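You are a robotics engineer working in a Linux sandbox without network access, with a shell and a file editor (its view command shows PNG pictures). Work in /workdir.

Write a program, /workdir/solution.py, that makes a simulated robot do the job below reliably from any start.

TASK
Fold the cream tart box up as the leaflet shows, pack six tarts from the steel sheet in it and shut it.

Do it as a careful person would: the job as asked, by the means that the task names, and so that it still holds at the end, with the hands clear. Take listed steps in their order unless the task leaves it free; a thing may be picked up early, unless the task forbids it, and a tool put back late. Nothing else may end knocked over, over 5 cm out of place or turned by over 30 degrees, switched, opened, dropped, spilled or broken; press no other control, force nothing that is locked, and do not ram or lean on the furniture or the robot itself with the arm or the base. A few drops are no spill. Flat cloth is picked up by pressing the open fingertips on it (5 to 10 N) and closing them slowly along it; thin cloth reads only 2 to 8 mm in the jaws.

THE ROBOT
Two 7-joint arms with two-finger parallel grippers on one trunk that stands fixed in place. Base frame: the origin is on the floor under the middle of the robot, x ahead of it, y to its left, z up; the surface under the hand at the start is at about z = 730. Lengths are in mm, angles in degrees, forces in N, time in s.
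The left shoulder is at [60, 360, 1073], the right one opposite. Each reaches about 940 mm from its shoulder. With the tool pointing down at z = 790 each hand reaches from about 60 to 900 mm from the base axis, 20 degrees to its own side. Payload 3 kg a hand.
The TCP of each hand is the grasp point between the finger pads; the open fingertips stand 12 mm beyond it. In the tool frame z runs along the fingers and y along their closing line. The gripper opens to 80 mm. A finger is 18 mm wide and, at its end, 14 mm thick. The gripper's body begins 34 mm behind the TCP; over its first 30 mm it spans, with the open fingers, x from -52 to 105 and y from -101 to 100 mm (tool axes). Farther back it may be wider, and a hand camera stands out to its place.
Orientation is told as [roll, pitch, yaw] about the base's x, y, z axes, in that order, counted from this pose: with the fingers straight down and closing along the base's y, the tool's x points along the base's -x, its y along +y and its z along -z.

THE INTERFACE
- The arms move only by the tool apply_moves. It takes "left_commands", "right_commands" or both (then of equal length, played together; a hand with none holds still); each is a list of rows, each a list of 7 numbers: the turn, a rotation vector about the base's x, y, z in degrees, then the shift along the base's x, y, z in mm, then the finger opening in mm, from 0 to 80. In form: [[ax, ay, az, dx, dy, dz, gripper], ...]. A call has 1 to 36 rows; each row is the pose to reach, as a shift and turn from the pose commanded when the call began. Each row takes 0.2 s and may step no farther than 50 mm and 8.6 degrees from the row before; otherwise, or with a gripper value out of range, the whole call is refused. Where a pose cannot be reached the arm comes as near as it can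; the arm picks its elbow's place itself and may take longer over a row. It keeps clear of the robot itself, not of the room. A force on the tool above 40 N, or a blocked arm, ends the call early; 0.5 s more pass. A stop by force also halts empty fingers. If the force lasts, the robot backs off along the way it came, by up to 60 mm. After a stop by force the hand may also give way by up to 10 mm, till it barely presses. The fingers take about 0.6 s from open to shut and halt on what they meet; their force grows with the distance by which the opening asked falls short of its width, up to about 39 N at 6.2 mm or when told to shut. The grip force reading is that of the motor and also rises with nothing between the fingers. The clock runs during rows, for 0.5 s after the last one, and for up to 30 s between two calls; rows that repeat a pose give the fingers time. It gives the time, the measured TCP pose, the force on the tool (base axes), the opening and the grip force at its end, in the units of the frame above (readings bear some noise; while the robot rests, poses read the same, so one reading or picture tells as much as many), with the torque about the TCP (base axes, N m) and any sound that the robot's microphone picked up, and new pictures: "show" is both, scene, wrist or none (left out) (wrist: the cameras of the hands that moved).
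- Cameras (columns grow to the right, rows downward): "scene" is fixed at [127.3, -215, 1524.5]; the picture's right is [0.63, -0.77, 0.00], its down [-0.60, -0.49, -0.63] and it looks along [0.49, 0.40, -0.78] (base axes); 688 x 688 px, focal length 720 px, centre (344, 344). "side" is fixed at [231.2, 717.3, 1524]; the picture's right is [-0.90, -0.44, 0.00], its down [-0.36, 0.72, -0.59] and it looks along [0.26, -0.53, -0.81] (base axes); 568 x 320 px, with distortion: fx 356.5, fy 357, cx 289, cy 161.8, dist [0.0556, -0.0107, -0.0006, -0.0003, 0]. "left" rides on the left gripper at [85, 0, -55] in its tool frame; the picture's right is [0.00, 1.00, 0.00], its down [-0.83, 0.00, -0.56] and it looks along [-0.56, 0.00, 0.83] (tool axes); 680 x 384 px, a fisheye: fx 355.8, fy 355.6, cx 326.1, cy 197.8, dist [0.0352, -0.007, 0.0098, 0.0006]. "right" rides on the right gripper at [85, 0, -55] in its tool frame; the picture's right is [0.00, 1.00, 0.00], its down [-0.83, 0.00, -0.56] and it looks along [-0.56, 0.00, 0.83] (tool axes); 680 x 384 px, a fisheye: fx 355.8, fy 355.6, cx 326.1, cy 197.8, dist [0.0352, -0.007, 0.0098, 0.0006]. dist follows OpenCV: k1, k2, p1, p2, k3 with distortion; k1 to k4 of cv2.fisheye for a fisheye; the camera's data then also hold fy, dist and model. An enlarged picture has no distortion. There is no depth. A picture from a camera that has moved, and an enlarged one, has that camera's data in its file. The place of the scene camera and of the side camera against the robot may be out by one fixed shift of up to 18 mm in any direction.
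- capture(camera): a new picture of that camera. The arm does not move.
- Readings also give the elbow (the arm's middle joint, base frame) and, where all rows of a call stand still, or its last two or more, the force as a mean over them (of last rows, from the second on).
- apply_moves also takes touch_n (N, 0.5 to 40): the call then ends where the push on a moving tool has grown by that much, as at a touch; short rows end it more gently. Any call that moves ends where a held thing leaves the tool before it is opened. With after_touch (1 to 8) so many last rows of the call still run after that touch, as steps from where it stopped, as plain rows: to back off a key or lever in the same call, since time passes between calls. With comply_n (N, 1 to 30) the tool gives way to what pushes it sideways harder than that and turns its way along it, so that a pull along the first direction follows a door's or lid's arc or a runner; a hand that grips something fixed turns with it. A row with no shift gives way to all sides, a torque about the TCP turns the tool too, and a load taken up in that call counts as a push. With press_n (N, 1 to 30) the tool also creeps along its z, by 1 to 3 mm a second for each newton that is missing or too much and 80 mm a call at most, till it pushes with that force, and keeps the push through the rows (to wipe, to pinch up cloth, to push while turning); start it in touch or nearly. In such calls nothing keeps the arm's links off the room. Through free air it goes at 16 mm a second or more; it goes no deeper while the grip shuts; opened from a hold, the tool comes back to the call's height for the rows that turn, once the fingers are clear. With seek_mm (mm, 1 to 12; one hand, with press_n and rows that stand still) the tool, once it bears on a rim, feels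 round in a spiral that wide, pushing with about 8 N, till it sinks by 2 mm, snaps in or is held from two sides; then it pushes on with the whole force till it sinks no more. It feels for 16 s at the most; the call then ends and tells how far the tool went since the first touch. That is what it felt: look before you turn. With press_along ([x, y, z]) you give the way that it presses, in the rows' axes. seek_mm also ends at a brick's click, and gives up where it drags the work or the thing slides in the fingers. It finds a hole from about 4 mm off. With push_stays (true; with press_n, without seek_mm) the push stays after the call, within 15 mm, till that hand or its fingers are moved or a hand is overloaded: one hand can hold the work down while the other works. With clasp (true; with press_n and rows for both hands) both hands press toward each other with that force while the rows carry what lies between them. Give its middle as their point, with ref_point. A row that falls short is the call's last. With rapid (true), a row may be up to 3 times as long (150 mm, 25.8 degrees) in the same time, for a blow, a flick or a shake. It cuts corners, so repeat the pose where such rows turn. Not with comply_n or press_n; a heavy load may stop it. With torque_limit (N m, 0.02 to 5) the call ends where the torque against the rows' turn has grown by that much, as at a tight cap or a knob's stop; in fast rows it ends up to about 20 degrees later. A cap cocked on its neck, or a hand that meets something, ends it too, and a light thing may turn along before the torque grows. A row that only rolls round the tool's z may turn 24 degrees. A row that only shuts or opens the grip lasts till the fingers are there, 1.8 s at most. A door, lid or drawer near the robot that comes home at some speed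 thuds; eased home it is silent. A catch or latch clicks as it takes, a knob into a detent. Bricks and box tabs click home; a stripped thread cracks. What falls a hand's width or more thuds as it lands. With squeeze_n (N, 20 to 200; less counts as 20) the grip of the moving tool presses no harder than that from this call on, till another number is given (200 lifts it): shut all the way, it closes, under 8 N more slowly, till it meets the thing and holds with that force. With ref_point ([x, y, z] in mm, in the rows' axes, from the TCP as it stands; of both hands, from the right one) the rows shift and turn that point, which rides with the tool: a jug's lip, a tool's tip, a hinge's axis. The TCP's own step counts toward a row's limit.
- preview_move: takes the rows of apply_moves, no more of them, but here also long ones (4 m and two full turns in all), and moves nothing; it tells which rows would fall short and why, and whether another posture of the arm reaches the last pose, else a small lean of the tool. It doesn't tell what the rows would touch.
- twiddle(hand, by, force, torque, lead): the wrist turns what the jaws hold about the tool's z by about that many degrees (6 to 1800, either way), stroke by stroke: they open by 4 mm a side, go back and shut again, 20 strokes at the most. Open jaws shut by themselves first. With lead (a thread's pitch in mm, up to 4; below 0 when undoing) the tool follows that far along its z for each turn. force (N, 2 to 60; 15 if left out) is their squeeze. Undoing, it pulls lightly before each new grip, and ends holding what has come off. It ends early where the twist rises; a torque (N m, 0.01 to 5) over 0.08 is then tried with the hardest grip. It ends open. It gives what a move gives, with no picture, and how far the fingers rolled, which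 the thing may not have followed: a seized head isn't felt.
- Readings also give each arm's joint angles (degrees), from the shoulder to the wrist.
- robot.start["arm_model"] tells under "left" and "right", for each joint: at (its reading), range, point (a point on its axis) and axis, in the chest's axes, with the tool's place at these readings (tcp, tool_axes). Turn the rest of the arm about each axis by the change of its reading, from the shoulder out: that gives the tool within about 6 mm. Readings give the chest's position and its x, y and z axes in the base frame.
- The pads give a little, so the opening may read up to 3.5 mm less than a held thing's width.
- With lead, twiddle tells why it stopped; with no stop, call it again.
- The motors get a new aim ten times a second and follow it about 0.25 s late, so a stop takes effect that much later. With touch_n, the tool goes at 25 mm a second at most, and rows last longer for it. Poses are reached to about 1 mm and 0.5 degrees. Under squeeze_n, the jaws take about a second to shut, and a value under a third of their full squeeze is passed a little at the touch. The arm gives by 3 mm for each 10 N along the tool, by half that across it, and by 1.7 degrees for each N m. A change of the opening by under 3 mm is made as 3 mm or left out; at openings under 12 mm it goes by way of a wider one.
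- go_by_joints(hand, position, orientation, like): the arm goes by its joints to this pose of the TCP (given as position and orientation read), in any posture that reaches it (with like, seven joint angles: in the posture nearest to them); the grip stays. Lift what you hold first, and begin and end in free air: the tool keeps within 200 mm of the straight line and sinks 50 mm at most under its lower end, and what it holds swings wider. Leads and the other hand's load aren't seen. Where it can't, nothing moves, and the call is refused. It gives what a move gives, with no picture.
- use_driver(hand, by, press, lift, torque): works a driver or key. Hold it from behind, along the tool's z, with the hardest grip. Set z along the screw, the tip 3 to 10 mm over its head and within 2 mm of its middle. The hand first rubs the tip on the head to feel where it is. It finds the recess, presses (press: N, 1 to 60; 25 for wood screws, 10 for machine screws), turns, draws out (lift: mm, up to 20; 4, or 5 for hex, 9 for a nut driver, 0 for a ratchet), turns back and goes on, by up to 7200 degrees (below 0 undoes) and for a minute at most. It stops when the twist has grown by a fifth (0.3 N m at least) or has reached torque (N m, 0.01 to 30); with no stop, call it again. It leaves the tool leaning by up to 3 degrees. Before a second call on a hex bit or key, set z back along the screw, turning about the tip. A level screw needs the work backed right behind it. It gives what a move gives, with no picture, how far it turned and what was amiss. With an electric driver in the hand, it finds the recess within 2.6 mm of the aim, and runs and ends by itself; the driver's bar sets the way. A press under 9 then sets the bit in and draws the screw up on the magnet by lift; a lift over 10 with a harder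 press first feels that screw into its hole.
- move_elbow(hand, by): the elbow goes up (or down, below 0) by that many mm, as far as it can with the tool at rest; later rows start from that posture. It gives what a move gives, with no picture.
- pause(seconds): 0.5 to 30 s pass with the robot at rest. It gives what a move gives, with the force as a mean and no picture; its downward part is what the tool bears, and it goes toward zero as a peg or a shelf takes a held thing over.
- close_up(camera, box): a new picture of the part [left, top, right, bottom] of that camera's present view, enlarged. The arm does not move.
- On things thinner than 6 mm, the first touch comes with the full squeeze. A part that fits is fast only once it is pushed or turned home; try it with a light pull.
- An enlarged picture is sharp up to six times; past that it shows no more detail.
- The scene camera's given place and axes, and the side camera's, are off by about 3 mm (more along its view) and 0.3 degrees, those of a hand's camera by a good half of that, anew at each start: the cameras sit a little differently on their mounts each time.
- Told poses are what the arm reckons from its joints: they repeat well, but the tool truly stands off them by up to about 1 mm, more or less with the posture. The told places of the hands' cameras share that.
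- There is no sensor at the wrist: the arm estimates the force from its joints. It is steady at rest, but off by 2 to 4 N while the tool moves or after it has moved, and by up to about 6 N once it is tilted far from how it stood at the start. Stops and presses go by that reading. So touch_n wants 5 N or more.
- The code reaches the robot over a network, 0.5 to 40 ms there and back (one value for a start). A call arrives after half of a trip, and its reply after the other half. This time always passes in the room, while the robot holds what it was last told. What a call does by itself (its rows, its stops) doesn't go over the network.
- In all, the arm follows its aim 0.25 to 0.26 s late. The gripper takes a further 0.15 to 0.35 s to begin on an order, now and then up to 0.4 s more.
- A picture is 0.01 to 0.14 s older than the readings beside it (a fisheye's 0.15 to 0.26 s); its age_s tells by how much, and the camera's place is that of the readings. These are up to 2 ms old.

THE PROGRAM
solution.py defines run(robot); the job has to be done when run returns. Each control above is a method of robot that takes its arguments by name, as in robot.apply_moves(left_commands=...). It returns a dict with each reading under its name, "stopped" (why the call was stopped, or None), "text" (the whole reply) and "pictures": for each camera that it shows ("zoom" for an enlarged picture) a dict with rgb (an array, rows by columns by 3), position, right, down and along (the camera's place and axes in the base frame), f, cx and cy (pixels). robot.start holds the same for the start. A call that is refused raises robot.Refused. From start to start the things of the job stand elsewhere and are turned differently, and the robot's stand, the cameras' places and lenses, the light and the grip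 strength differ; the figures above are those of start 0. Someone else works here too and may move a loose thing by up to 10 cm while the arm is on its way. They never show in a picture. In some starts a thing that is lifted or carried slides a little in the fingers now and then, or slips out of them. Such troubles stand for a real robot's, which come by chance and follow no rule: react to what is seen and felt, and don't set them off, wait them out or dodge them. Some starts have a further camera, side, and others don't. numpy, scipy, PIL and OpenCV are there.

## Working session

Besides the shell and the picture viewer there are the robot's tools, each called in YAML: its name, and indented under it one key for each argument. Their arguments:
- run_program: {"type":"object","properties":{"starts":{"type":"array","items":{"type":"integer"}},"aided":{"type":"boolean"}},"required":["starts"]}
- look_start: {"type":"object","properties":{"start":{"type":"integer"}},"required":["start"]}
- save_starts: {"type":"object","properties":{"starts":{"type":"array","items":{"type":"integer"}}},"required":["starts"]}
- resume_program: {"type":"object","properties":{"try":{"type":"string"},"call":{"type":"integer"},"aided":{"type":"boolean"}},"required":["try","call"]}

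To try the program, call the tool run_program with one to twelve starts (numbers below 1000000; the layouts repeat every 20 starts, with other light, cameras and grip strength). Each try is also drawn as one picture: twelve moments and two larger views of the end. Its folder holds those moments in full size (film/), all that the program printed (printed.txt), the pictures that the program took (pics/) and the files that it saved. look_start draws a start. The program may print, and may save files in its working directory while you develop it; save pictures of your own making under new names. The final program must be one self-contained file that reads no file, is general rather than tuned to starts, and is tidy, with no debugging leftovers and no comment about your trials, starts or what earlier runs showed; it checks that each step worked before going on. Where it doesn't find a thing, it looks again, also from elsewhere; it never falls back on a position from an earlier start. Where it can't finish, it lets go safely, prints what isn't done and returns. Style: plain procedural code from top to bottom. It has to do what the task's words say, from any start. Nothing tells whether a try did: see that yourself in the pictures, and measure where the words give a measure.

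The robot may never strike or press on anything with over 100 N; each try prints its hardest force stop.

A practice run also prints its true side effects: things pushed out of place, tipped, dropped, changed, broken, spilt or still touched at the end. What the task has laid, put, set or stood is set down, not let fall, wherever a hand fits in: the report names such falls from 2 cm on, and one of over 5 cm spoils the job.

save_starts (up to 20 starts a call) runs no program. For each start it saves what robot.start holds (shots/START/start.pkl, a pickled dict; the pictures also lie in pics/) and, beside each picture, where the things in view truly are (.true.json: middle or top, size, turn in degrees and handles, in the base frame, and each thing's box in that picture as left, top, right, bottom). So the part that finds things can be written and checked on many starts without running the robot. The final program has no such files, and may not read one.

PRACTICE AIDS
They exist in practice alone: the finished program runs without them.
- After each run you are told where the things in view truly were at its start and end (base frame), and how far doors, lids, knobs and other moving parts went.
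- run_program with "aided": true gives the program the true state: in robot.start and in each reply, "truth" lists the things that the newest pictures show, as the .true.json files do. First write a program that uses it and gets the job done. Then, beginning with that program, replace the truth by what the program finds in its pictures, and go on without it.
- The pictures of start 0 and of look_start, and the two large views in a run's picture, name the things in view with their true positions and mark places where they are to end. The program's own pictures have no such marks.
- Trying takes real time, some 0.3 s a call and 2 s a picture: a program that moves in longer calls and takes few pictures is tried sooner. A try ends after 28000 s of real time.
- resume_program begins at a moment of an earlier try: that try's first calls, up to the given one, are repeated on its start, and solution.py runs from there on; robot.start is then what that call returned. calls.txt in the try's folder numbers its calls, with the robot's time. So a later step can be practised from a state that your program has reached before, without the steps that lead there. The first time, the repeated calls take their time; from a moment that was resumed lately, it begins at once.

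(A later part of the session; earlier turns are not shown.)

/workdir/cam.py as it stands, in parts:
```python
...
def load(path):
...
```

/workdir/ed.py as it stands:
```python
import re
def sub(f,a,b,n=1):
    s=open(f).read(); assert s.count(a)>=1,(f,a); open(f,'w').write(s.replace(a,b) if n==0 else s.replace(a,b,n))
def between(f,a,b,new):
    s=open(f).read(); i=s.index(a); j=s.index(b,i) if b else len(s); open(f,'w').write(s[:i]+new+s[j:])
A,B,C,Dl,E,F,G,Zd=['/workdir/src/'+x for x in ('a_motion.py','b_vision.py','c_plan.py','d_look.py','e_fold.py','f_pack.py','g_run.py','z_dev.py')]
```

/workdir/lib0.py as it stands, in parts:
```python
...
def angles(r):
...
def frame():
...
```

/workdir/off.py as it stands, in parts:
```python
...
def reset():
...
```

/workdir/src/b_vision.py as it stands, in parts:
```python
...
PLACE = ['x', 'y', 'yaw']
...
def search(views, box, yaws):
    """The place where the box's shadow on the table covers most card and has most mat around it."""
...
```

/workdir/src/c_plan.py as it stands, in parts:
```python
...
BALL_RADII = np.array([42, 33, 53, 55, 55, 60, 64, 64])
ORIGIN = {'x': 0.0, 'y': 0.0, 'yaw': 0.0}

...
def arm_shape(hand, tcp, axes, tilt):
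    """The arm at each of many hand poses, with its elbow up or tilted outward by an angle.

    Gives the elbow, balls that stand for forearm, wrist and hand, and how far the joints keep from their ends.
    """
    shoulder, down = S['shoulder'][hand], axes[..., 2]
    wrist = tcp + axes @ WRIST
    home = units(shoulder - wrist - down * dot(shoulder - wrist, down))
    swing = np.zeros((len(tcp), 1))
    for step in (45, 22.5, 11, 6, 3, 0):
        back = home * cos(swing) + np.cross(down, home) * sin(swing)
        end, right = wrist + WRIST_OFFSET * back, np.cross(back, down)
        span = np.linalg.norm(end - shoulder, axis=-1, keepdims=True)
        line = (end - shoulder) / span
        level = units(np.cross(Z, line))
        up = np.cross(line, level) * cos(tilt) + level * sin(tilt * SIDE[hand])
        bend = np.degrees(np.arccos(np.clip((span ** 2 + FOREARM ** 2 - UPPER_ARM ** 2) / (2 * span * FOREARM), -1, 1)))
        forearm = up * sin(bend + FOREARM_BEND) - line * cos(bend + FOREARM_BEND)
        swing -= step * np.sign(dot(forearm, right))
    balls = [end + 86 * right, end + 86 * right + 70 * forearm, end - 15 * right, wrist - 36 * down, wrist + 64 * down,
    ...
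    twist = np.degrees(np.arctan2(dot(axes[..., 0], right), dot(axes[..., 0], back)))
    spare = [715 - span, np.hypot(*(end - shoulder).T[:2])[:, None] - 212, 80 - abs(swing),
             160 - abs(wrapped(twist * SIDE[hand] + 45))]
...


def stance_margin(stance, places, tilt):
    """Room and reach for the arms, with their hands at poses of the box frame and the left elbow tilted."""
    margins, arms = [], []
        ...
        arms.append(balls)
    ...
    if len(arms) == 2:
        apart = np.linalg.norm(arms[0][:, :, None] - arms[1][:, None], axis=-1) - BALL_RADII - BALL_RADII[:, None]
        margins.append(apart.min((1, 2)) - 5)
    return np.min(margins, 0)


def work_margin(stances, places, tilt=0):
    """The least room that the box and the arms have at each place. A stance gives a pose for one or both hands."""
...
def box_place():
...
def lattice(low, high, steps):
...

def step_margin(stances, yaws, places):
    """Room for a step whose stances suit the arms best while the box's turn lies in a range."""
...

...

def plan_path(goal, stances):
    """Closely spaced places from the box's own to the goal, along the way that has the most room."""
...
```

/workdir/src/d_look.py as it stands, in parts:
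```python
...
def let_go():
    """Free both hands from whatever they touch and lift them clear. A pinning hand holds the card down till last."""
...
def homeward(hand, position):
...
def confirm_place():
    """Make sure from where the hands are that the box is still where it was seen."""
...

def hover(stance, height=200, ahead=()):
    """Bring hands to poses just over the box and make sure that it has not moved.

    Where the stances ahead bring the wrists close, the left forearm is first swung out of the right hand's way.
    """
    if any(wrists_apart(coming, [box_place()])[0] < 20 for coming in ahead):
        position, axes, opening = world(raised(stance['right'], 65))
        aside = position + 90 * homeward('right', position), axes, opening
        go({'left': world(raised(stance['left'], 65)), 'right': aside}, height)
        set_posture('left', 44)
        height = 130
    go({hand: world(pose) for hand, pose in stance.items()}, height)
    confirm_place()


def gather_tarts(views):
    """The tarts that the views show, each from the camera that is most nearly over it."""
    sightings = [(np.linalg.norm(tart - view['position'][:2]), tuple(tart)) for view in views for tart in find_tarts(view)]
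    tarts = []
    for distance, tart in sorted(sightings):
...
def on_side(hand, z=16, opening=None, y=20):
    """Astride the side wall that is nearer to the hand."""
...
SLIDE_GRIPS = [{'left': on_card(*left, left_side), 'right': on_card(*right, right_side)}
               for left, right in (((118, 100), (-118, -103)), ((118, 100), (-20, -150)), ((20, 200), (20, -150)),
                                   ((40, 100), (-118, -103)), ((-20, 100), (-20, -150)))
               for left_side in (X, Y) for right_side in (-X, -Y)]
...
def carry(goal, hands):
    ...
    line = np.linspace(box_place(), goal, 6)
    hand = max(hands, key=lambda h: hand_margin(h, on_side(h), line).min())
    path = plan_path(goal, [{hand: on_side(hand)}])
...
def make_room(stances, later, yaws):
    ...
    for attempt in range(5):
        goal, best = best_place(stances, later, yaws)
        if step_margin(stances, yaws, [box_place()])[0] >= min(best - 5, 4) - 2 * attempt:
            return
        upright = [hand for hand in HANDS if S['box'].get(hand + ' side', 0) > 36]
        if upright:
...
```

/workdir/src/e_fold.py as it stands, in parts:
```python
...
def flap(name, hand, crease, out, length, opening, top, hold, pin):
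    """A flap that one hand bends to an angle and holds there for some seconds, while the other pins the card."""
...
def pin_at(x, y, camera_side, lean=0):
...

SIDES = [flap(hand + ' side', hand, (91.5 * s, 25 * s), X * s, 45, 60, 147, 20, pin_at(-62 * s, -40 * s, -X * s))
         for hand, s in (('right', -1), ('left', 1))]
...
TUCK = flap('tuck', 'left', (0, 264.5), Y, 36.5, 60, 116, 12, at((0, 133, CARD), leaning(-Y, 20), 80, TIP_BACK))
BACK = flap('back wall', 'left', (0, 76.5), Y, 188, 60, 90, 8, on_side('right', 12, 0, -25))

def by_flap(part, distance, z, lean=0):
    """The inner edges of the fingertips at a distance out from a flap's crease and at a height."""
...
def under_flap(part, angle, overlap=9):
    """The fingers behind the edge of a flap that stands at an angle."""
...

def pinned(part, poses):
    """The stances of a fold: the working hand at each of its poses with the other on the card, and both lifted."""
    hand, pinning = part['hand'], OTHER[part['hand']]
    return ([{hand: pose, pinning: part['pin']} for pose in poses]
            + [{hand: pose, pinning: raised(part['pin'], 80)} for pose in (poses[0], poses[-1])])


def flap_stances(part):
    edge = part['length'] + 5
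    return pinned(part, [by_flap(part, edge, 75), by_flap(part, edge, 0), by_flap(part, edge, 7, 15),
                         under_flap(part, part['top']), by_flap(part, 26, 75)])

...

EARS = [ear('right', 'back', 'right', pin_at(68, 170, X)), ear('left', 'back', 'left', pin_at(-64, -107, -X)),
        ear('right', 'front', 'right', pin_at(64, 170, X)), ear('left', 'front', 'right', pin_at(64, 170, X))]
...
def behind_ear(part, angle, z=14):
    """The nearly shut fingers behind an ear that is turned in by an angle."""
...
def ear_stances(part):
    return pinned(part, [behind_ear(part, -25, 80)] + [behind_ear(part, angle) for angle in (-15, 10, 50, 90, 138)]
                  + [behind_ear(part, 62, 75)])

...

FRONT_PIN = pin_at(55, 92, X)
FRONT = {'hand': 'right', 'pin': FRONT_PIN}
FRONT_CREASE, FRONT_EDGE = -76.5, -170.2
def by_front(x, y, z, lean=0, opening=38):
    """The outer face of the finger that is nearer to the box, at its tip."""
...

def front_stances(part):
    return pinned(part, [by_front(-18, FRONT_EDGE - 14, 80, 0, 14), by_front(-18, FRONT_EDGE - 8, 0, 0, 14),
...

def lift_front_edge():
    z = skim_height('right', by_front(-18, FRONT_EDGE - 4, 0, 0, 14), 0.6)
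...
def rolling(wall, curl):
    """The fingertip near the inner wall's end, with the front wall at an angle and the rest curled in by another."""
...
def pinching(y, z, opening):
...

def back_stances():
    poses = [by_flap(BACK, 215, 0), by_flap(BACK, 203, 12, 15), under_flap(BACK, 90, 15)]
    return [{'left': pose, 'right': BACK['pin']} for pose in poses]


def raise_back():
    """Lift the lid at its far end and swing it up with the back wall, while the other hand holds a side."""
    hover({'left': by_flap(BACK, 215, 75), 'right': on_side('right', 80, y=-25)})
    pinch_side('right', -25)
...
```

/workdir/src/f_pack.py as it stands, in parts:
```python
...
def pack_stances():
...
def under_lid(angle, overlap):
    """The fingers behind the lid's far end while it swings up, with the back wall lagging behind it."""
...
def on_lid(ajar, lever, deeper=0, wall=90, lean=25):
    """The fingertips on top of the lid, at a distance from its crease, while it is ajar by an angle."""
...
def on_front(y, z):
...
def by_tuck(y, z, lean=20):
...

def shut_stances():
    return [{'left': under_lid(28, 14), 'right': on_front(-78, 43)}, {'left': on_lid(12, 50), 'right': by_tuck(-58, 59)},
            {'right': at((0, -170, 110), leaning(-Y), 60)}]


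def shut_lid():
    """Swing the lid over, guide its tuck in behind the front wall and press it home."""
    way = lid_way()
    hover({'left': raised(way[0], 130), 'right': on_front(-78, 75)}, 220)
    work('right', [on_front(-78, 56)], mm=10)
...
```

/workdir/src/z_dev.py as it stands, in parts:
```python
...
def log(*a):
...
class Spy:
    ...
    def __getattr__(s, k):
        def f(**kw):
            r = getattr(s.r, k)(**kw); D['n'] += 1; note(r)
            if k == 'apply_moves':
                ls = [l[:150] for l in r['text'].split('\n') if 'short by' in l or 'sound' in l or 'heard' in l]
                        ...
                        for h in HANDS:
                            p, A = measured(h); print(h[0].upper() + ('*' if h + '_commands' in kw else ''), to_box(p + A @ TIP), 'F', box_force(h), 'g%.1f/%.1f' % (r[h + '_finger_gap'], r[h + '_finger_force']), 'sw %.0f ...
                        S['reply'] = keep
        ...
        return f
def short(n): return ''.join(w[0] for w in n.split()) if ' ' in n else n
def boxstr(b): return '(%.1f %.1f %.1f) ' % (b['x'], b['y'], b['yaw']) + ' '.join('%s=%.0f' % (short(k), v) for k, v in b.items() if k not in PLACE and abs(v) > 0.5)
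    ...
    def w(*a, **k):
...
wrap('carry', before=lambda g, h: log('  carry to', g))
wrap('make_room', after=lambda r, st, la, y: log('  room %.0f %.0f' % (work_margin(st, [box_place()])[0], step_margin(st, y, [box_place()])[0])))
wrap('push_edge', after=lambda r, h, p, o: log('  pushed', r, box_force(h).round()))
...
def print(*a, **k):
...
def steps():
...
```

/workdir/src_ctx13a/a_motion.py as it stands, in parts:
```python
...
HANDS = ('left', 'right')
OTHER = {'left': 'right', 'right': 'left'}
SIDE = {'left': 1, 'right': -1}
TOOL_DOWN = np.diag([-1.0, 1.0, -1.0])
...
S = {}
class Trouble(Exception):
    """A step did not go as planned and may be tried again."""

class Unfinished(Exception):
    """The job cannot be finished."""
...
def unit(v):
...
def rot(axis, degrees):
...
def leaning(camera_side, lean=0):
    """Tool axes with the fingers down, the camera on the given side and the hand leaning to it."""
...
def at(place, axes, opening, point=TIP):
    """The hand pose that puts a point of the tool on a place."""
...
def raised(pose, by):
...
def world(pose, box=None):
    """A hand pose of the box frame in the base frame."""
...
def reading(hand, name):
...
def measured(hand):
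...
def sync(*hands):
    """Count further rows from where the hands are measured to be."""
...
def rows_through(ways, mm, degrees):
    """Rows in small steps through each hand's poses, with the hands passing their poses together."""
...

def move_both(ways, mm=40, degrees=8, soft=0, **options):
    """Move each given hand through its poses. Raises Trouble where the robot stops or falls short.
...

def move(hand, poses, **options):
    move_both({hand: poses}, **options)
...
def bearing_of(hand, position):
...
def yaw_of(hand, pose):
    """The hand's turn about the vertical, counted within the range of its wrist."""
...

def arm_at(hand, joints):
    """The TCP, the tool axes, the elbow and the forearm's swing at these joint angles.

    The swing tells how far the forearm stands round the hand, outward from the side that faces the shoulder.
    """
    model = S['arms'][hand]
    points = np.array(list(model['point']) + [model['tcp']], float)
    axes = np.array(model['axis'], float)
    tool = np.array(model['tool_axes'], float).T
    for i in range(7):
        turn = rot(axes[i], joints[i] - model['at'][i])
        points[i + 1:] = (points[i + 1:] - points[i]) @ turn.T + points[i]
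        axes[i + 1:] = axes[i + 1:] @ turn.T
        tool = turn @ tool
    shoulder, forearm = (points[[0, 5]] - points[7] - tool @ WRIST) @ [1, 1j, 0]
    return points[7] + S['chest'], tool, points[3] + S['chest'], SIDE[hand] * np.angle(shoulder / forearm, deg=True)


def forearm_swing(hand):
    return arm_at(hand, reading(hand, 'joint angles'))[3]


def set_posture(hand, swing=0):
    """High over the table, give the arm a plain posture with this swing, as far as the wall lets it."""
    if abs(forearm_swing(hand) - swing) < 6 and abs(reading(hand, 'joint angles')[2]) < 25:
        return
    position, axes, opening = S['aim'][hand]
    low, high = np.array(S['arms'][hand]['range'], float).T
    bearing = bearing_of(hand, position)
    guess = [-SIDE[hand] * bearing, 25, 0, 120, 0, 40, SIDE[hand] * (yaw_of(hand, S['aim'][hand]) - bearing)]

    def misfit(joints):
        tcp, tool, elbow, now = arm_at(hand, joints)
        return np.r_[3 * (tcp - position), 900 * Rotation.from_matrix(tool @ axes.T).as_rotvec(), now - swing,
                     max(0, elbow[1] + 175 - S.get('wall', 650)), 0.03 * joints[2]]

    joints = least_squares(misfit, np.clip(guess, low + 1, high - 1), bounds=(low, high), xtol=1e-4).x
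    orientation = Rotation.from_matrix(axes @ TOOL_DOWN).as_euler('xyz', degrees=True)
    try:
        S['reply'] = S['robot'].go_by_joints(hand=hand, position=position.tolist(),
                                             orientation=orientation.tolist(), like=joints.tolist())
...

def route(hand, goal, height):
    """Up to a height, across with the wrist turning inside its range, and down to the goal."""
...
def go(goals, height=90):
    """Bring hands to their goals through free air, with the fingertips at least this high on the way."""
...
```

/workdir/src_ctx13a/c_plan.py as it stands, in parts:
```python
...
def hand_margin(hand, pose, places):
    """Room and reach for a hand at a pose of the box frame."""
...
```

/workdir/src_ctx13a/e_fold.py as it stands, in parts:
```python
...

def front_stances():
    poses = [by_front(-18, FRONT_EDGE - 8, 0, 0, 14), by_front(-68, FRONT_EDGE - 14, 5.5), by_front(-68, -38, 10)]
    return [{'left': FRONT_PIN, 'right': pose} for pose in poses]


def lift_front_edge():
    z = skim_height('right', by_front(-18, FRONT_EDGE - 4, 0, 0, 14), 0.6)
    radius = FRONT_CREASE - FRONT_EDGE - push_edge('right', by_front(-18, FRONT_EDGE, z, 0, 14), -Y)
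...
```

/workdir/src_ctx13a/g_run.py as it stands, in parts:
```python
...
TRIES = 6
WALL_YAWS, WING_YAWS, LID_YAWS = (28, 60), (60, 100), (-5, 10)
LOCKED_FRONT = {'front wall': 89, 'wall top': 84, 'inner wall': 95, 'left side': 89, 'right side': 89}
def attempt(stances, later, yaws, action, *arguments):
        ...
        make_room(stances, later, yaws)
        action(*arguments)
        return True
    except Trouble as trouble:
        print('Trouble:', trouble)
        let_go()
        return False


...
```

```bash
cd /workdir && python3 - <<'EOF'
from ed import *
sub(A,'''class Unfinished(''','''class OutOfReach(Trouble):
    """An arm cannot follow its rows."""


class Unfinished(''')
between(A,'def move_both(','def move(hand','''def as_rows(hand, poses):
    origin, axes, _ = S['aim'][hand]
    return [np.r_[Rotation.from_matrix(a @ axes.T).as_rotvec(degrees=True), p - origin, np.clip(g, 0, 80)].tolist()
            for p, a, g in poses]


def move_both(ways, mm=40, degrees=8, soft=0, **options):
    """Move each given hand through its poses. Raises Trouble where the robot stops or falls short.

    The robot may stop for a lost thing where card or pastry only gives in the grip: soft such stops are passed over.
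    """
    rows = rows_through(ways, mm, degrees)
    for first in range(0, max(len(poses) for poses in rows.values()), 36):
        commands = {hand + '_commands': as_rows(hand, poses[first:first + 36]) for hand, poses in rows.items()}
        S['aim'].update({hand: poses[first:first + 36][-1] for hand, poses in rows.items()})
        reply = S['reply'] = S['robot'].apply_moves(**commands, **options)
        S['clicks'] += sum(line.count('click') for line in reply['text'].splitlines() if line.startswith('heard'))
        loss = re.search(r'row (\\d+).*left the tool', reply['stopped'] or '')
        if loss and soft:
            rest = {hand: rows.get(hand, [])[first + int(loss[1]) - 1:] or [S['aim'][hand]] for hand in HANDS}
            sync(*HANDS)
            return move_both(rest, mm, degrees, soft - 1, **options)
        if reply['stopped']:
            sync(*HANDS)
            raise Trouble(reply['stopped'])
        if 'out of reach' in reply['text'] or any(np.linalg.norm(measured(h)[0] - S['aim'][h][0]) > 20 for h in rows):
            sync(*rows)
            raise OutOfReach('a hand fell short of its aim')


def check_reach(stances):
    """Ask the robot, without moving, whether the arms can go through stances of the box frame."""
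    commands = {hand + '_commands': as_rows(hand, [world(stance[hand]) for stance in stances]) for hand in stances[0]}
    if 'would fall short' in S['robot'].preview_move(**commands)['text']:
        raise OutOfReach('the arms have too little room here')


''')
between(A,'def arm_at(hand, joints):','def route(','''def arm_at(hand, joints):
    """The TCP, the tool axes and the elbow at these joint angles."""
    model = S['arms'][hand]
    points = np.array(list(model['point']) + [model['tcp']], float)
    axes = np.array(model['axis'], float)
    tool = np.array(model['tool_axes'], float).T
    for i in range(7):
        turn = rot(axes[i], joints[i] - model['at'][i])
        points[i + 1:] = (points[i + 1:] - points[i]) @ turn.T + points[i]
        axes[i + 1:] = axes[i + 1:] @ turn.T
        tool = turn @ tool
    return points[7] + S['chest'], tool, points[3] + S['chest']


def set_posture(hand, tilt=0):
    """High over the table, give the arm a plain posture with its elbow up, or tilted outward by an angle."""
    position, axes, _ = S['aim'][hand]
    wanted = arm_shape(hand, position[None], axes[None], tilt)[0][0]
    if np.linalg.norm(reading(hand, 'elbow') - wanted) < 20 and abs(reading(hand, 'joint angles')[2]) < 25:
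        return
    low, high = np.array(S['arms'][hand]['range'], float).T
    bearing = bearing_of(hand, position)
    guess = [-SIDE[hand] * bearing, 25, 0, 120, 0, 40, SIDE[hand] * (yaw_of(hand, S['aim'][hand]) - bearing)]

    def misfit(joints):
        tcp, tool, elbow = arm_at(hand, joints)
        return np.r_[3 * (tcp - position), 900 * Rotation.from_matrix(tool @ axes.T).as_rotvec(),
                     0.2 * (elbow - wanted), 0.03 * joints[2]]

    joints = least_squares(misfit, np.clip(guess, low + 1, high - 1), bounds=(low, high), xtol=1e-4).x
    orientation = Rotation.from_matrix(axes @ TOOL_DOWN).as_euler('xyz', degrees=True)
    try:
        S['reply'] = S['robot'].go_by_joints(hand=hand, position=position.tolist(),
                                             orientation=orientation.tolist(), like=joints.tolist())
    except S['robot'].Refused:
        return
    sync(hand)


''')
sub(C,"- 212, 80 - abs(swing)","- 218, 80 - abs(swing)")
sub(C,"margins.append(apart.min((1, 2)) - 5)","margins.append(apart.min((1, 2)) - 15)")
sub(C,"ORIGIN = {","TILTS = (0, 15, 28)\nORIGIN = {")
between(C,'def step_margin(','def plan_path(','''def tilted_margins(stances, places):
    """Room for the stances at each tilt of the left elbow, where more than 20 mm counts no more and a tilt costs some."""
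    return np.array([np.minimum(work_margin(stances, places, tilt), 20) - 0.2 * tilt for tilt in TILTS])


def step_margin(stances, yaws, places):
    """Room for a step with the box's turn in a range, away from places where the arms have fallen short."""
    places = np.asarray(places)
    shunned = [np.linalg.norm((places - place) * [1, 1, 3], axis=1) - 40 for place in S['shunned']]
    turn = 20 + 1.5 * np.minimum(places[:, 2] - yaws[0], yaws[1] - places[:, 2])
    return np.min([tilted_margins(stances, places).max(0), turn, *shunned], 0)


def best_place(stances, later, yaws):
    """A near place with room for the stances, if possible also for the later ones, and how much room that is."""
    places = lattice((S['edge'] + 40, -40, yaws[0] - 10), (S['edge'] + 400, 400, yaws[1] + 10), (15, 15, 5)).reshape(-1, 3)
    for _ in range(2):
        margins = step_margin(stances, yaws, places)
        near_best = margins > margins.max() - 12
        places, margins = places[near_best], margins[near_best]
        worth = (margins + 0.4 * np.maximum(tilted_margins(later, places).max(0), -20)
                 - 0.02 * np.linalg.norm((places - box_place()) * [1, 1, 3], axis=1))
        place, margin = places[worth.argmax()], margins[worth.argmax()]
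        places = place + lattice((-12, -12, -4), (12, 12, 4), (3, 3, 1)).reshape(-1, 3)
    return place, margin


''')
between(Dl,'def hover(stance','def gather_tarts','''def hover(stance, height=200, ahead=()):
    """Bring hands to poses just over the box; make sure that it has not moved and that the stances ahead can be reached.

    Where these bring the wrists close, the left elbow is first tilted out of the right arm's way.
    """
    tilt = TILTS[tilted_margins(ahead, [box_place()]).argmax()]
    if tilt:
        position, axes, opening = world(raised(stance['right'], 65))
        aside = position + 90 * homeward('right', position), axes, opening
        go({'left': world(raised(stance['left'], 65)), 'right': aside}, height)
        set_posture('left', tilt)
        height = 130
    go({hand: world(pose) for hand, pose in stance.items()}, height)
    confirm_place()
    if ahead:
        check_reach(ahead)


''')
sub(Dl,"hand_margin(h, on_side(h), line).min()","stance_margin({h: on_side(h)}, line, 0).min()")
sub(Dl,'''        goal, best = best_place(stances, later, yaws)
        if step_margin(stances, yaws, [box_place()])[0] >= min(best - 5, 4) - 2 * attempt:
            return
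''','''        room = step_margin(stances, yaws, [box_place()])[0] + 2 * attempt
        if room >= 5:
            return
        goal, best = best_place(stances, later, yaws)
        if room >= best - 5:
            return
''')
between(E,'SIDES = [flap','BACK = flap','''SIDES = [flap('left side', 'left', (91.5, 25), X, 45, 60, 147, 20, pin_at(-62, -40, -X, 18)),
         flap('right side', 'right', (-91.5, -25), -X, 45, 60, 147, 20, pin_at(62, 40, X))]
WINGS = [flap('left wing', 'left', (86.6, 205), X, 37, 36, 155, 12, pin_at(-58, 205, -X, 18)),
         flap('right wing', 'right', (-86.6, 205), -X, 37, 36, 155, 12, pin_at(64, 230, X, 18))]
TUCK = flap('tuck', 'left', (0, 264.5), Y, 36.5, 60, 116, 12, pin_at(0, 133, -Y, 20))
''')
sub(E,"pin_at(68, 170, X))","pin_at(25, 240, Y, 20))")
sub(E,"FRONT_PIN = pin_at(55, 92, X)\nFRONT = {'hand': 'right', 'pin': FRONT_PIN}","FRONT_PIN = pin_at(58, 98, X)")
sub(E,'''def pinned(part, poses):
    """The stances of a fold: the working hand at each of its poses with the other on the card, and both lifted."""
    hand, pinning = part['hand'], OTHER[part['hand']]
    return ([{hand: pose, pinning: part['pin']} for pose in poses]
            + [{hand: pose, pinning: raised(part['pin'], 80)} for pose in (poses[0], poses[-1])])
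''','''def pinned(hand, pin, poses):
    """The stances of a fold: a hand at each of its poses while the other is on the card, and lifted before and after."""
    return ([{hand: poses[0], OTHER[hand]: raised(pin, 75)}] + [{hand: pose, OTHER[hand]: pin} for pose in poses]
            + [{hand: poses[-1], OTHER[hand]: raised(pin, 85)}])
''')
sub(E,'''    return pinned(part, [by_flap(part, edge, 75), by_flap(part, edge, 0), by_flap(part, edge, 7, 15),
                         under_flap(part, part['top']), by_flap(part, 26, 75)])''','''    return pinned(part['hand'], part['pin'], [by_flap(part, edge, 75), by_flap(part, edge, 0), by_flap(part, edge, 7, 15),
                                              under_flap(part, part['top']), by_flap(part, 26, 85)])''')
sub(E,'''    return pinned(part, [behind_ear(part, -25, 80)] + [behind_ear(part, angle) for angle in (-15, 10, 50, 90, 138)]
                  + [behind_ear(part, 62, 75)])''','''    turning = [behind_ear(part, angle) for angle in (-15, 10, 50, 90, 138)]
    return pinned(part['hand'], part['pin'], [behind_ear(part, -25, 80), *turning, behind_ear(part, 62, 85)])''')
between(E,'def front_stances(part):','def lift_front_edge','''def front_stances():
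    return pinned('right', FRONT_PIN, [by_front(-18, FRONT_EDGE - 14, 80, 0, 14), by_front(-18, FRONT_EDGE - 8, 0, 0, 14),
                                       by_front(-68, FRONT_EDGE - 14, 5.5), rolling(90, 20), rolling(90, 55),
                                       by_front(-68, -38, 10), pinching(-74, 90, 30)])


''')
between(E,'def back_stances():','def raise_back','''def back_stances():
    return pinned('left', BACK['pin'], [by_flap(BACK, 215, 75), by_flap(BACK, 215, 0), by_flap(BACK, 203, 12, 15),
                                        under_flap(BACK, 90, 15), by_flap(BACK, 205, 215, 15)])


''')
sub(E,"'right': on_side('right', 80, y=-25)})","'right': on_side('right', 80, y=-25)}, ahead=back_stances())")
between(F,'def shut_stances():','def shut_lid','''def shut_stances():
    return ([{'left': under_lid(angle, 14), 'right': on_front(-78, 43)} for angle in (28, 80, 125)]
            + [{'left': on_lid(38, 50), 'right': by_tuck(-105, 100)}, {'left': on_lid(12, 50), 'right': by_tuck(-58, 59)},
               {'left': on_lid(0, 50), 'right': at((0, -170, 110), leaning(-Y), 60)}])


''')
sub(F,"'right': on_front(-78, 75)}, 220)","'right': on_front(-78, 75)}, 220, shut_stances())")
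sub(G,"WALL_YAWS, WING_YAWS, LID_YAWS = (28, 60), (60, 100), (-5, 10)","FOLD_YAWS, LID_YAWS = (0, 95), (-5, 15)")
sub(G,"WALL_YAWS","FOLD_YAWS",0); sub(G,"WING_YAWS","FOLD_YAWS",0)
sub(G,'''        print('Trouble:', trouble)
        let_go()''','''        print('Trouble:', trouble)
        if isinstance(trouble, OutOfReach):
            S['shunned'].append(box_place())
        let_go()''')
sub(G,'''            action(*arguments)
        print('The box''','''            S['shunned'] = []
            action(*arguments)
        print('The box''')
sub(Zd,"'sw %.0f ey %.0f' % (forearm_swing(h), r[h + '_elbow'][1])","'tl %.0f ey %.0f' % (tilt_of(h), r[h + '_elbow'][1])")
sub(Zd,"def short(n):","""def tilt_of(h):
    m = S['arms'][h]; q = reading(h, 'joint angles'); P = np.array(m['point'], float); A = np.array(m['axis'], float)
    for i in range(6):
        R = rot(A[i], q[i] - m['at'][i]); P[i + 1:] = (P[i + 1:] - P[i]) @ R.T + P[i]; A[i + 1:] = A[i + 1:] @ R.T
    l = unit(P[5] - P[0]); lev = unit(np.cross(Z, l)); e = P[3] - P[0]
    return np.degrees(np.arctan2(e @ lev, e @ np.cross(l, lev))) * SIDE[h]
def short(n):""")
sub(Zd,"log('  room %.0f %.0f' % (work_margin(st, [box_place()])[0], step_margin(st, y, [box_place()])[0]))","log('  room', tilted_margins(st, [box_place()])[:, 0].round(), '%.0f' % step_margin(st, y, [box_place()])[0])")
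sub(Zd,"            if k == 'apply_moves':","            if k == 'preview_move' and 'fall short' in r['text']: log('   !! preview', r['text'][:260].replace('\\n', ' '))\n            if k == 'apply_moves':")
EOF
cat > t6.py <<'EOF'
from off import *
import pickle, multiprocessing as mp
L=pickle.load(open('L20.pkl','rb'))
def job(s):
    reset(); S.update(L[s]); S['shunned']=[]; out=['%d (%.0f %.0f %.0f)'%(s,*box_place())]; t=time.time(); tm=0
    J=[]
    for st in steps()[1:]:
        f=st[0].__name__
        if f=='do_flap': J.append((st[1]['name'],flap_stances(st[1]),st[3],st[4],{st[1]['name']:st[2]+12}))
        if f=='do_ear': J.append((st[1]['name'],ear_stances(st[1]),st[2],FOLD_YAWS,{st[1]['name']:82}))
        if f=='do_front': J.append(('front',front_stances(),[],FOLD_YAWS,LOCKED_FRONT))
        if f=='do_back': J.append(('back',back_stances(),st[1],LID_YAWS,{'back wall':35}))
        if f=='do_tarts': J.append(('pack',pack_stances(),shut_stances(),LID_YAWS,{}))
        if f=='do_lid': J.append(('shut',shut_stances(),[],LID_YAWS,{}))
    for name,st,later,yaws,upd in J:
        if name=='shut': S['sheet top']=10
        nm=''.join(w[0] for w in name.split()) if ' ' in name else name; t=time.time()
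        room=step_margin(st,yaws,[box_place()])[0]; txt=''
        if room<5:
            goal,best=best_place(st,later,yaws)
            if room<best-5:
                line=np.linspace(box_place(),goal,6); up=[h for h in HANDS if S['box'].get(h+' side',0)>36]
                if up: h=max(up,key=lambda h:stance_margin({h:on_side(h)},line,0).min()); g={h:on_side(h)}
                else: g=max(SLIDE_GRIPS,key=lambda g:min(work_margin([g],line).min(),15))
                path=plan_path(goal,[g]); pm=work_margin([g],path)
                S['box']={**S['box'],**dict(zip(PLACE,goal))}; txt='>(%.0f %.0f %.0f)'%tuple(goal)+('' if pm.min()>3 else ' path %.0f/%.0f'%(pm[0],pm.min()))
        tm=max(tm,time.time()-t)
        m=tilted_margins(st,[box_place()])[:,0]
        if txt or m.max()<10 or m.argmax(): out.append('%s%s %.0f%s'%(nm,txt,m.max(),'t'*m.argmax()))
        S['box']={**S['box'],**upd}
    return ' | '.join(out)+'  %.0fs'%tm
with mp.Pool(2) as pool: print('\n'.join(pool.map(job,[int(a) for a in sys.argv[1:]] or list(L))))
EOF
export OMP_NUM_THREADS=1 OPENBLAS_NUM_THREADS=1; time python3 t6.py
```

```text
40 (539 283 -22) | ls>(469 278 4) 20 | rs>(514 356 76) 20 | rbe>(478 281 30) 17 | lfe>(445 263 -2) 17t | front 7t | lw>(643 329 90) 15 | tuck>(538 185 15) 20  3s
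41 (489 307 43) | ls>(468 308 42) path -0/-0 20 | rs 17t | rfe>(468 317 39) 20 | lfe>(357 269 7) 20 | front 17t | lw>(567 365 88) 20 | tuck>(387 263 6) 17t  2s
42 (467 256 -10) | ls>(392 293 14) 20 | rs>(428 284 32) 17t | rbe>(473 287 26) 16 | lfe>(380 314 6) 17t | front 17t | lw>(533 323 63) 17t | tuck>(437 245 15) 20  2s
43 (471 221 -12) | ls>(389 272 18) 20 | rs>(428 272 32) 17t | rbe>(431 260 1) 13 | lbe 17t | rfe>(455 287 16) 20 | lfe>(365 296 12) 20 | front 17t | lw>(527 212 24) 20 | pack>(512 197 15) 20  3s
44 (412 183 8) | ls>(375 281 15) 20 | rs>(447 272 33) 17t | rbe>(450 242 9) 15 | rfe 7 | lfe 10 | front 17t | lw>(453 236 25) 20 | rw>(513 197 17) 20 | pack>(498 197 15) 20  2s
45 (412 173 -2) | ls>(410 407 28) 19 | rs>(422 377 33) 12tt | rbe>(428 248 -3) 13 | lbe 9t | rfe>(428 308 18) 20 | lfe>(380 272 9) 20 | front 17t | lw>(458 233 23) 18 | rw>(512 407 82) path 21/-3 18 | tuck>(431 248 15) 20  2s
46 (494 250 2) | ls>(480 239 7) 20 | rs>(483 221 57) 20 | rbe>(453 257 6) 14 | lbe 17t | rfe 8 | lfe 8 | front>(438 278 40) 20 | lw>(573 164 21) 20 | pack 6  3s
47 (440 117 17) | ls>(456 221 12) 20 | rs 6tt | rfe 7 | lfe 8 | front 17t | lw>(519 191 19) 20  4s
48 (452 267 6) | ls>(386 266 17) path 32/3 20 | rs>(443 266 33) 17t | rbe>(473 281 25) 16 | lfe>(413 299 3) 17t | front 17t | lw>(506 197 20) 20 | rw 8 | pack>(473 221 15) 20  2s
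49 (487 224 27) | ls>(461 230 36) path 3/3 20 | rs 17t | rbe>(476 275 29) 17 | lfe>(398 284 7) 20 | front 17t | lw>(521 209 23) 20 | pack 5  2s
50 (468 238 32) | ls>(389 293 14) 20 | rs>(428 284 32) 17t | rbe>(440 260 4) 14 | lbe 14t | rfe>(458 266 18) 20 | lfe>(380 272 9) 20 | front 17t | lw>(521 200 21) 20 | pack>(446 245 15) 20  2s
51 (600 180 7) | ls>(537 221 31) 20 | rs 14tt | rbe 14tt | rfe 8 | lfe>(465 221 5) 20 | front 17t | lw>(570 161 20) 20 | pack 10  3s
52 (513 264 -26) | ls>(423 242 17) 20 | rs>(438 251 27) 17t | rbe>(456 221 12) 15 | rfe>(465 263 18) 20 | lfe>(414 296 2) 17t | front 17t | lw>(531 221 27) 20 | tuck>(510 200 15) 20  3s
53 (539 153 35) | ls>(464 215 11) 20 | rs 6tt | rfe 7 | lfe 9 | front 17t | lw>(518 188 19) 20  4s
54 (546 259 -30) | ls>(544 263 0) 20 | rs>(538 251 62) 20 | rbe>(466 248 5) 13 | lbe 12t | rfe 8 | lfe 8 | front 12t | lw>(670 233 79) 20 | tuck>(478 212 4) 20  3s
55 (402 232 -4) | ls>(386 260 20) 20 | rs>(425 260 33) 17t | rbe>(440 257 4) 14 | lbe 17t | rfe>(458 266 18) 20 | lfe>(410 263 10) 20 | front 17t | lw>(527 383 71) 17t | tuck>(458 236 15) 20  2s
56 (481 104 11) | ls>(489 179 14) 20 | rs>(492 146 48) 20 | rbe>(465 182 18) 16 | rfe>(492 209 21) 20 | lfe>(471 197 9) 20 | front 17t | lw>(570 161 20) 20 | pack 10  4s
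57 (511 64 25) | rs>(473 158 22) 17t | rfe>(503 200 20) 20 | lfe>(440 155 25) 20 | lw>(518 164 19) 20  3s
58 (543 277 12) | ls>(477 281 33) path 3/3 20 | rs>(495 281 76) 20 | rbe>(456 239 9) 14 | lbe 13t | rfe 8 | lfe 7 | front 13t | lw>(597 383 88) 20 | tuck>(468 227 12) 20  2s
59 (542 247 26) | ls 8 | rs 7tt | rbe 14tt | lfe>(483 212 4) 20 | front 17t | lw>(666 173 79) 20 | tuck>(465 158 2) 20  2s
real	1m46.700s
user	3m19.131s
sys	0m6.182s
```

```bash
cd /workdir; ls; wc -l src/*.py
```

```text
L20.pkl
__pycache__
armm.py
cam.py
dev.py
devx.sh
e1.py
ed.py
fn.sh
k2.py
k3.py
kin.py
lay20.pkl
layouts.pkl
lg.sh
lib0.py
lib1.py
lib2.py
lib3.py
lib4.py
lib5.py
mk.sh
mklay.py
newplan.py
off.py
old
pics
runs
shots
show.sh
sm.sh
solution.py
src
src_ctx10
src_ctx11
src_ctx12a
src_ctx12b
src_ctx13a
src_ctx6
src_ctx7
src_ctx8
src_ctx9
start0
t1.py
t10.py
t11.py
t12.py
t2.py
t3.py
t4.py
t5.py
t6.out
t6.py
t7.py
t8.py
t9.py
t_a.py
t_apart.py
t_g1.py
t_g2.py
t_g3.py
t_g4.py
t_g5.py
t_g6.py
t_guard3_DO_NOT_RUN.py
t_sv.py
t_v.py
t_v2.py
  263 src/a_motion.py
  346 src/b_vision.py
  179 src/c_plan.py
  253 src/d_look.py
  259 src/e_fold.py
  210 src/f_pack.py
  124 src/g_run.py
   34 src/t_guard.py
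   62 src/t_guard2.py
   23 src/t_survey.py
    7 src/t_x.py
  101 src/z_dev.py
 1861 total
```

```bash
cd /workdir; cat src/a_motion.py
```

```text
"""Fold the cream tart box as the leaflet shows, pack six tarts in it and shut it.

The hand cameras track a hinged model of the box by its outline against the blue mat. Each crease
is over-bent and held, because card springs back, while the other hand pins the box down.

Box frame: the origin is on the table under the middle of the base, y points to the lid, z up.
A hand pose is (TCP, tool axes as columns, finger opening). Lengths are in mm, angles in degrees.
"""
import re
from contextlib import suppress

import cv2
import numpy as np
from scipy.optimize import least_squares
from scipy.sparse import csr_matrix
from scipy.sparse.csgraph import dijkstra
from scipy.spatial.transform import Rotation

X, Y, Z = np.eye(3)
HANDS = ('left', 'right')
OTHER = {'left': 'right', 'right': 'left'}
SIDE = {'left': 1, 'right': -1}
TOOL_DOWN = np.diag([-1.0, 1.0, -1.0])
TABLE = 730.0
CARD = 2.9
TIP = (0, 0, 12)
TIP_FRONT = (-9, 0, 12)
TIP_BACK = (9, 0, 12)
WRIST = (0, 0, -207)

S = {}


class Trouble(Exception):
    """A step did not go as planned and may be tried again."""


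class OutOfReach(Trouble):
    """An arm cannot follow its rows."""


class Unfinished(Exception):
    """The job cannot be finished."""


# ---------------------------------------------------------------- geometry

def unit(v):
    return np.asarray(v, float) / np.linalg.norm(v)


def rot(axis, degrees):
    return cv2.Rodrigues(unit(axis) * np.radians(degrees))[0]


def sin(degrees):
    return np.sin(np.radians(degrees))


def cos(degrees):
    return np.cos(np.radians(degrees))


def wrapped(degrees):
    return (degrees + 180) % 360 - 180


def leaning(camera_side, lean=0):
    """Tool axes with the fingers down, the camera on the given side and the hand leaning to it."""
    side = unit(camera_side)
    z = -side * sin(lean) - Z * cos(lean)
    x = side * cos(lean) - Z * sin(lean)
    return np.stack([x, np.cross(z, x), z], 1)


def to_world(points, box=None):
    box = box or S['box']
    return np.asarray(points, float) @ rot(Z, box['yaw']).T + [box['x'], box['y'], TABLE]


def to_box(points, box=None):
    box = box or S['box']
    return (np.asarray(points, float) - [box['x'], box['y'], TABLE]) @ rot(Z, box['yaw'])


def at(place, axes, opening, point=TIP):
    """The hand pose that puts a point of the tool on a place."""
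    return np.asarray(place, float) - axes @ np.asarray(point, float), axes, opening


def raised(pose, by):
    return pose[0] + Z * by, pose[1], pose[2]


def opened(pose, opening):
    return pose[0], pose[1], opening


def world(pose, box=None):
    """A hand pose of the box frame in the base frame."""
    box = box or S['box']
    return to_world(pose[0], box), rot(Z, box['yaw']) @ pose[1], pose[2]


def above(x, y, height, yaw, opening=80):
    """A pose in the base frame with the fingers down and their tips at a height over the table."""
    return np.array([x, y, TABLE + height + TIP[2]]), rot(Z, yaw) @ TOOL_DOWN, opening


# ---------------------------------------------------------------- moving the arms

def reading(hand, name):
    return np.array(S['reply'][hand + '_' + name], float)


def measured(hand):
    turn = Rotation.from_euler('xyz', reading(hand, 'orientation'), degrees=True).as_matrix()
    return reading(hand, 'position'), turn @ TOOL_DOWN


def tip_height(hand):
    position, axes = measured(hand)
    return (position + axes @ TIP)[2] - TABLE


def box_force(hand):
    return reading(hand, 'contact_force') @ rot(Z, S['box']['yaw'])


def sync(*hands):
    """Count further rows from where the hands are measured to be."""
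    for hand in hands:
        S['aim'][hand] = measured(hand) + (S['aim'][hand][2],)


def rows_through(ways, mm, degrees):
    """Rows in small steps through each hand's poses, with the hands passing their poses together."""
    rows = {hand: [S['aim'][hand]] for hand in ways}
    for index in range(max(len(poses) for poses in ways.values())):
        legs = {hand: (rows[hand][-1], poses[min(index, len(poses) - 1)]) for hand, poses in ways.items()}
        turns = {hand: Rotation.from_matrix(b[1] @ a[1].T).as_rotvec() for hand, (a, b) in legs.items()}
        steps = max(max(np.linalg.norm(b[0] - a[0]) / mm, np.degrees(np.linalg.norm(turns[hand])) / degrees)
                    for hand, (a, b) in legs.items())
        count = max(1, int(np.ceil(steps - 1e-6)))
        for hand, (a, b) in legs.items():
            rows[hand] += [(a[0] + (b[0] - a[0]) * t, Rotation.from_rotvec(turns[hand] * t).as_matrix() @ a[1],
                            a[2] + (b[2] - a[2]) * t) for t in np.arange(1, count + 1) / count]
    return {hand: poses[1:] for hand, poses in rows.items()}


def as_rows(hand, poses):
    origin, axes, _ = S['aim'][hand]
    return [np.r_[Rotation.from_matrix(a @ axes.T).as_rotvec(degrees=True), p - origin, np.clip(g, 0, 80)].tolist()
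            for p, a, g in poses]


def move_both(ways, mm=40, degrees=8, soft=0, **options):
    """Move each given hand through its poses. Raises Trouble where the robot stops or falls short.

    The robot may stop for a lost thing where card or pastry only gives in the grip: soft such stops are passed over.
    """
    rows = rows_through(ways, mm, degrees)
    for first in range(0, max(len(poses) for poses in rows.values()), 36):
        commands = {hand + '_commands': as_rows(hand, poses[first:first + 36]) for hand, poses in rows.items()}
        S['aim'].update({hand: poses[first:first + 36][-1] for hand, poses in rows.items()})
        reply = S['reply'] = S['robot'].apply_moves(**commands, **options)
        S['clicks'] += sum(line.count('click') for line in reply['text'].splitlines() if line.startswith('heard'))
        loss = re.search(r'row (\d+).*left the tool', reply['stopped'] or '')
        if loss and soft:
            rest = {hand: rows.get(hand, [])[first + int(loss[1]) - 1:] or [S['aim'][hand]] for hand in HANDS}
            sync(*HANDS)
            return move_both(rest, mm, degrees, soft - 1, **options)
        if reply['stopped']:
            sync(*HANDS)
            raise Trouble(reply['stopped'])
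        if 'out of reach' in reply['text'] or any(np.linalg.norm(measured(h)[0] - S['aim'][h][0]) > 20 for h in rows):
            sync(*rows)
            raise OutOfReach('a hand fell short of its aim')


def check_reach(stances):
    """Ask the robot, without moving, whether the arms can go through stances of the box frame."""
    commands = {hand + '_commands': as_rows(hand, [world(stance[hand]) for stance in stances]) for hand in stances[0]}
    if 'would fall short' in S['robot'].preview_move(**commands)['text']:
        raise OutOfReach('the arms have too little room here')


def move(hand, poses, **options):
    move_both({hand: poses}, **options)


def work(hand, poses, **options):
    """Move a hand through poses of the box frame."""
    move(hand, [world(pose) for pose in poses], **options)


def pause(seconds):
    S['reply'] = S['robot'].pause(seconds=seconds)


def bearing_of(hand, position):
    x, y, _ = position - S['shoulder'][hand]
    return np.degrees(np.arctan2(y, x))


def yaw_of(hand, pose):
    """The hand's turn about the vertical, counted within the range of its wrist."""
    middle = bearing_of(hand, pose[0]) - 45 * SIDE[hand]
    return middle + wrapped(np.degrees(np.arctan2(-pose[1][1, 0], -pose[1][0, 0])) - middle)


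def arm_at(hand, joints):
    """The TCP, the tool axes and the elbow at these joint angles."""
    model = S['arms'][hand]
    points = np.array(list(model['point']) + [model['tcp']], float)
    axes = np.array(model['axis'], float)
    tool = np.array(model['tool_axes'], float).T
    for i in range(7):
        turn = rot(axes[i], joints[i] - model['at'][i])
        points[i + 1:] = (points[i + 1:] - points[i]) @ turn.T + points[i]
        axes[i + 1:] = axes[i + 1:] @ turn.T
        tool = turn @ tool
    return points[7] + S['chest'], tool, points[3] + S['chest']


def set_posture(hand, tilt=0):
    """High over the table, give the arm a plain posture with its elbow up, or tilted outward by an angle."""
    position, axes, _ = S['aim'][hand]
    wanted = arm_shape(hand, position[None], axes[None], tilt)[0][0]
    if np.linalg.norm(reading(hand, 'elbow') - wanted) < 20 and abs(reading(hand, 'joint angles')[2]) < 25:
        return
    low, high = np.array(S['arms'][hand]['range'], float).T
    bearing = bearing_of(hand, position)
    guess = [-SIDE[hand] * bearing, 25, 0, 120, 0, 40, SIDE[hand] * (yaw_of(hand, S['aim'][hand]) - bearing)]

    def misfit(joints):
        tcp, tool, elbow = arm_at(hand, joints)
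        return np.r_[3 * (tcp - position), 900 * Rotation.from_matrix(tool @ axes.T).as_rotvec(),
                     0.2 * (elbow - wanted), 0.03 * joints[2]]

    joints = least_squares(misfit, np.clip(guess, low + 1, high - 1), bounds=(low, high), xtol=1e-4).x
    orientation = Rotation.from_matrix(axes @ TOOL_DOWN).as_euler('xyz', degrees=True)
    try:
        S['reply'] = S['robot'].go_by_joints(hand=hand, position=position.tolist(),
                                             orientation=orientation.tolist(), like=joints.tolist())
    except S['robot'].Refused:
        return
    sync(hand)


def route(hand, goal, height):
    """Up to a height, across with the wrist turning inside its range, and down to the goal."""
    start = S['aim'][hand]
    up, down = (raised(pose, max(0, TABLE + height + TIP[2] - pose[0][2])) for pose in (start, goal))
    first, last = yaw_of(hand, start), yaw_of(hand, goal)
    across = [(up[0] + (down[0] - up[0]) * t, rot(Z, first + (last - first) * t) @ TOOL_DOWN, goal[2]) for t in (1 / 3, 2 / 3)]
    return [up, *across, down, goal, goal, goal]


def go(goals, height=90):
    """Bring hands to their goals through free air, with the fingertips at least this high on the way."""
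    move_both({hand: route(hand, goal, height) for hand, goal in goals.items()})
    sync(*goals)
```

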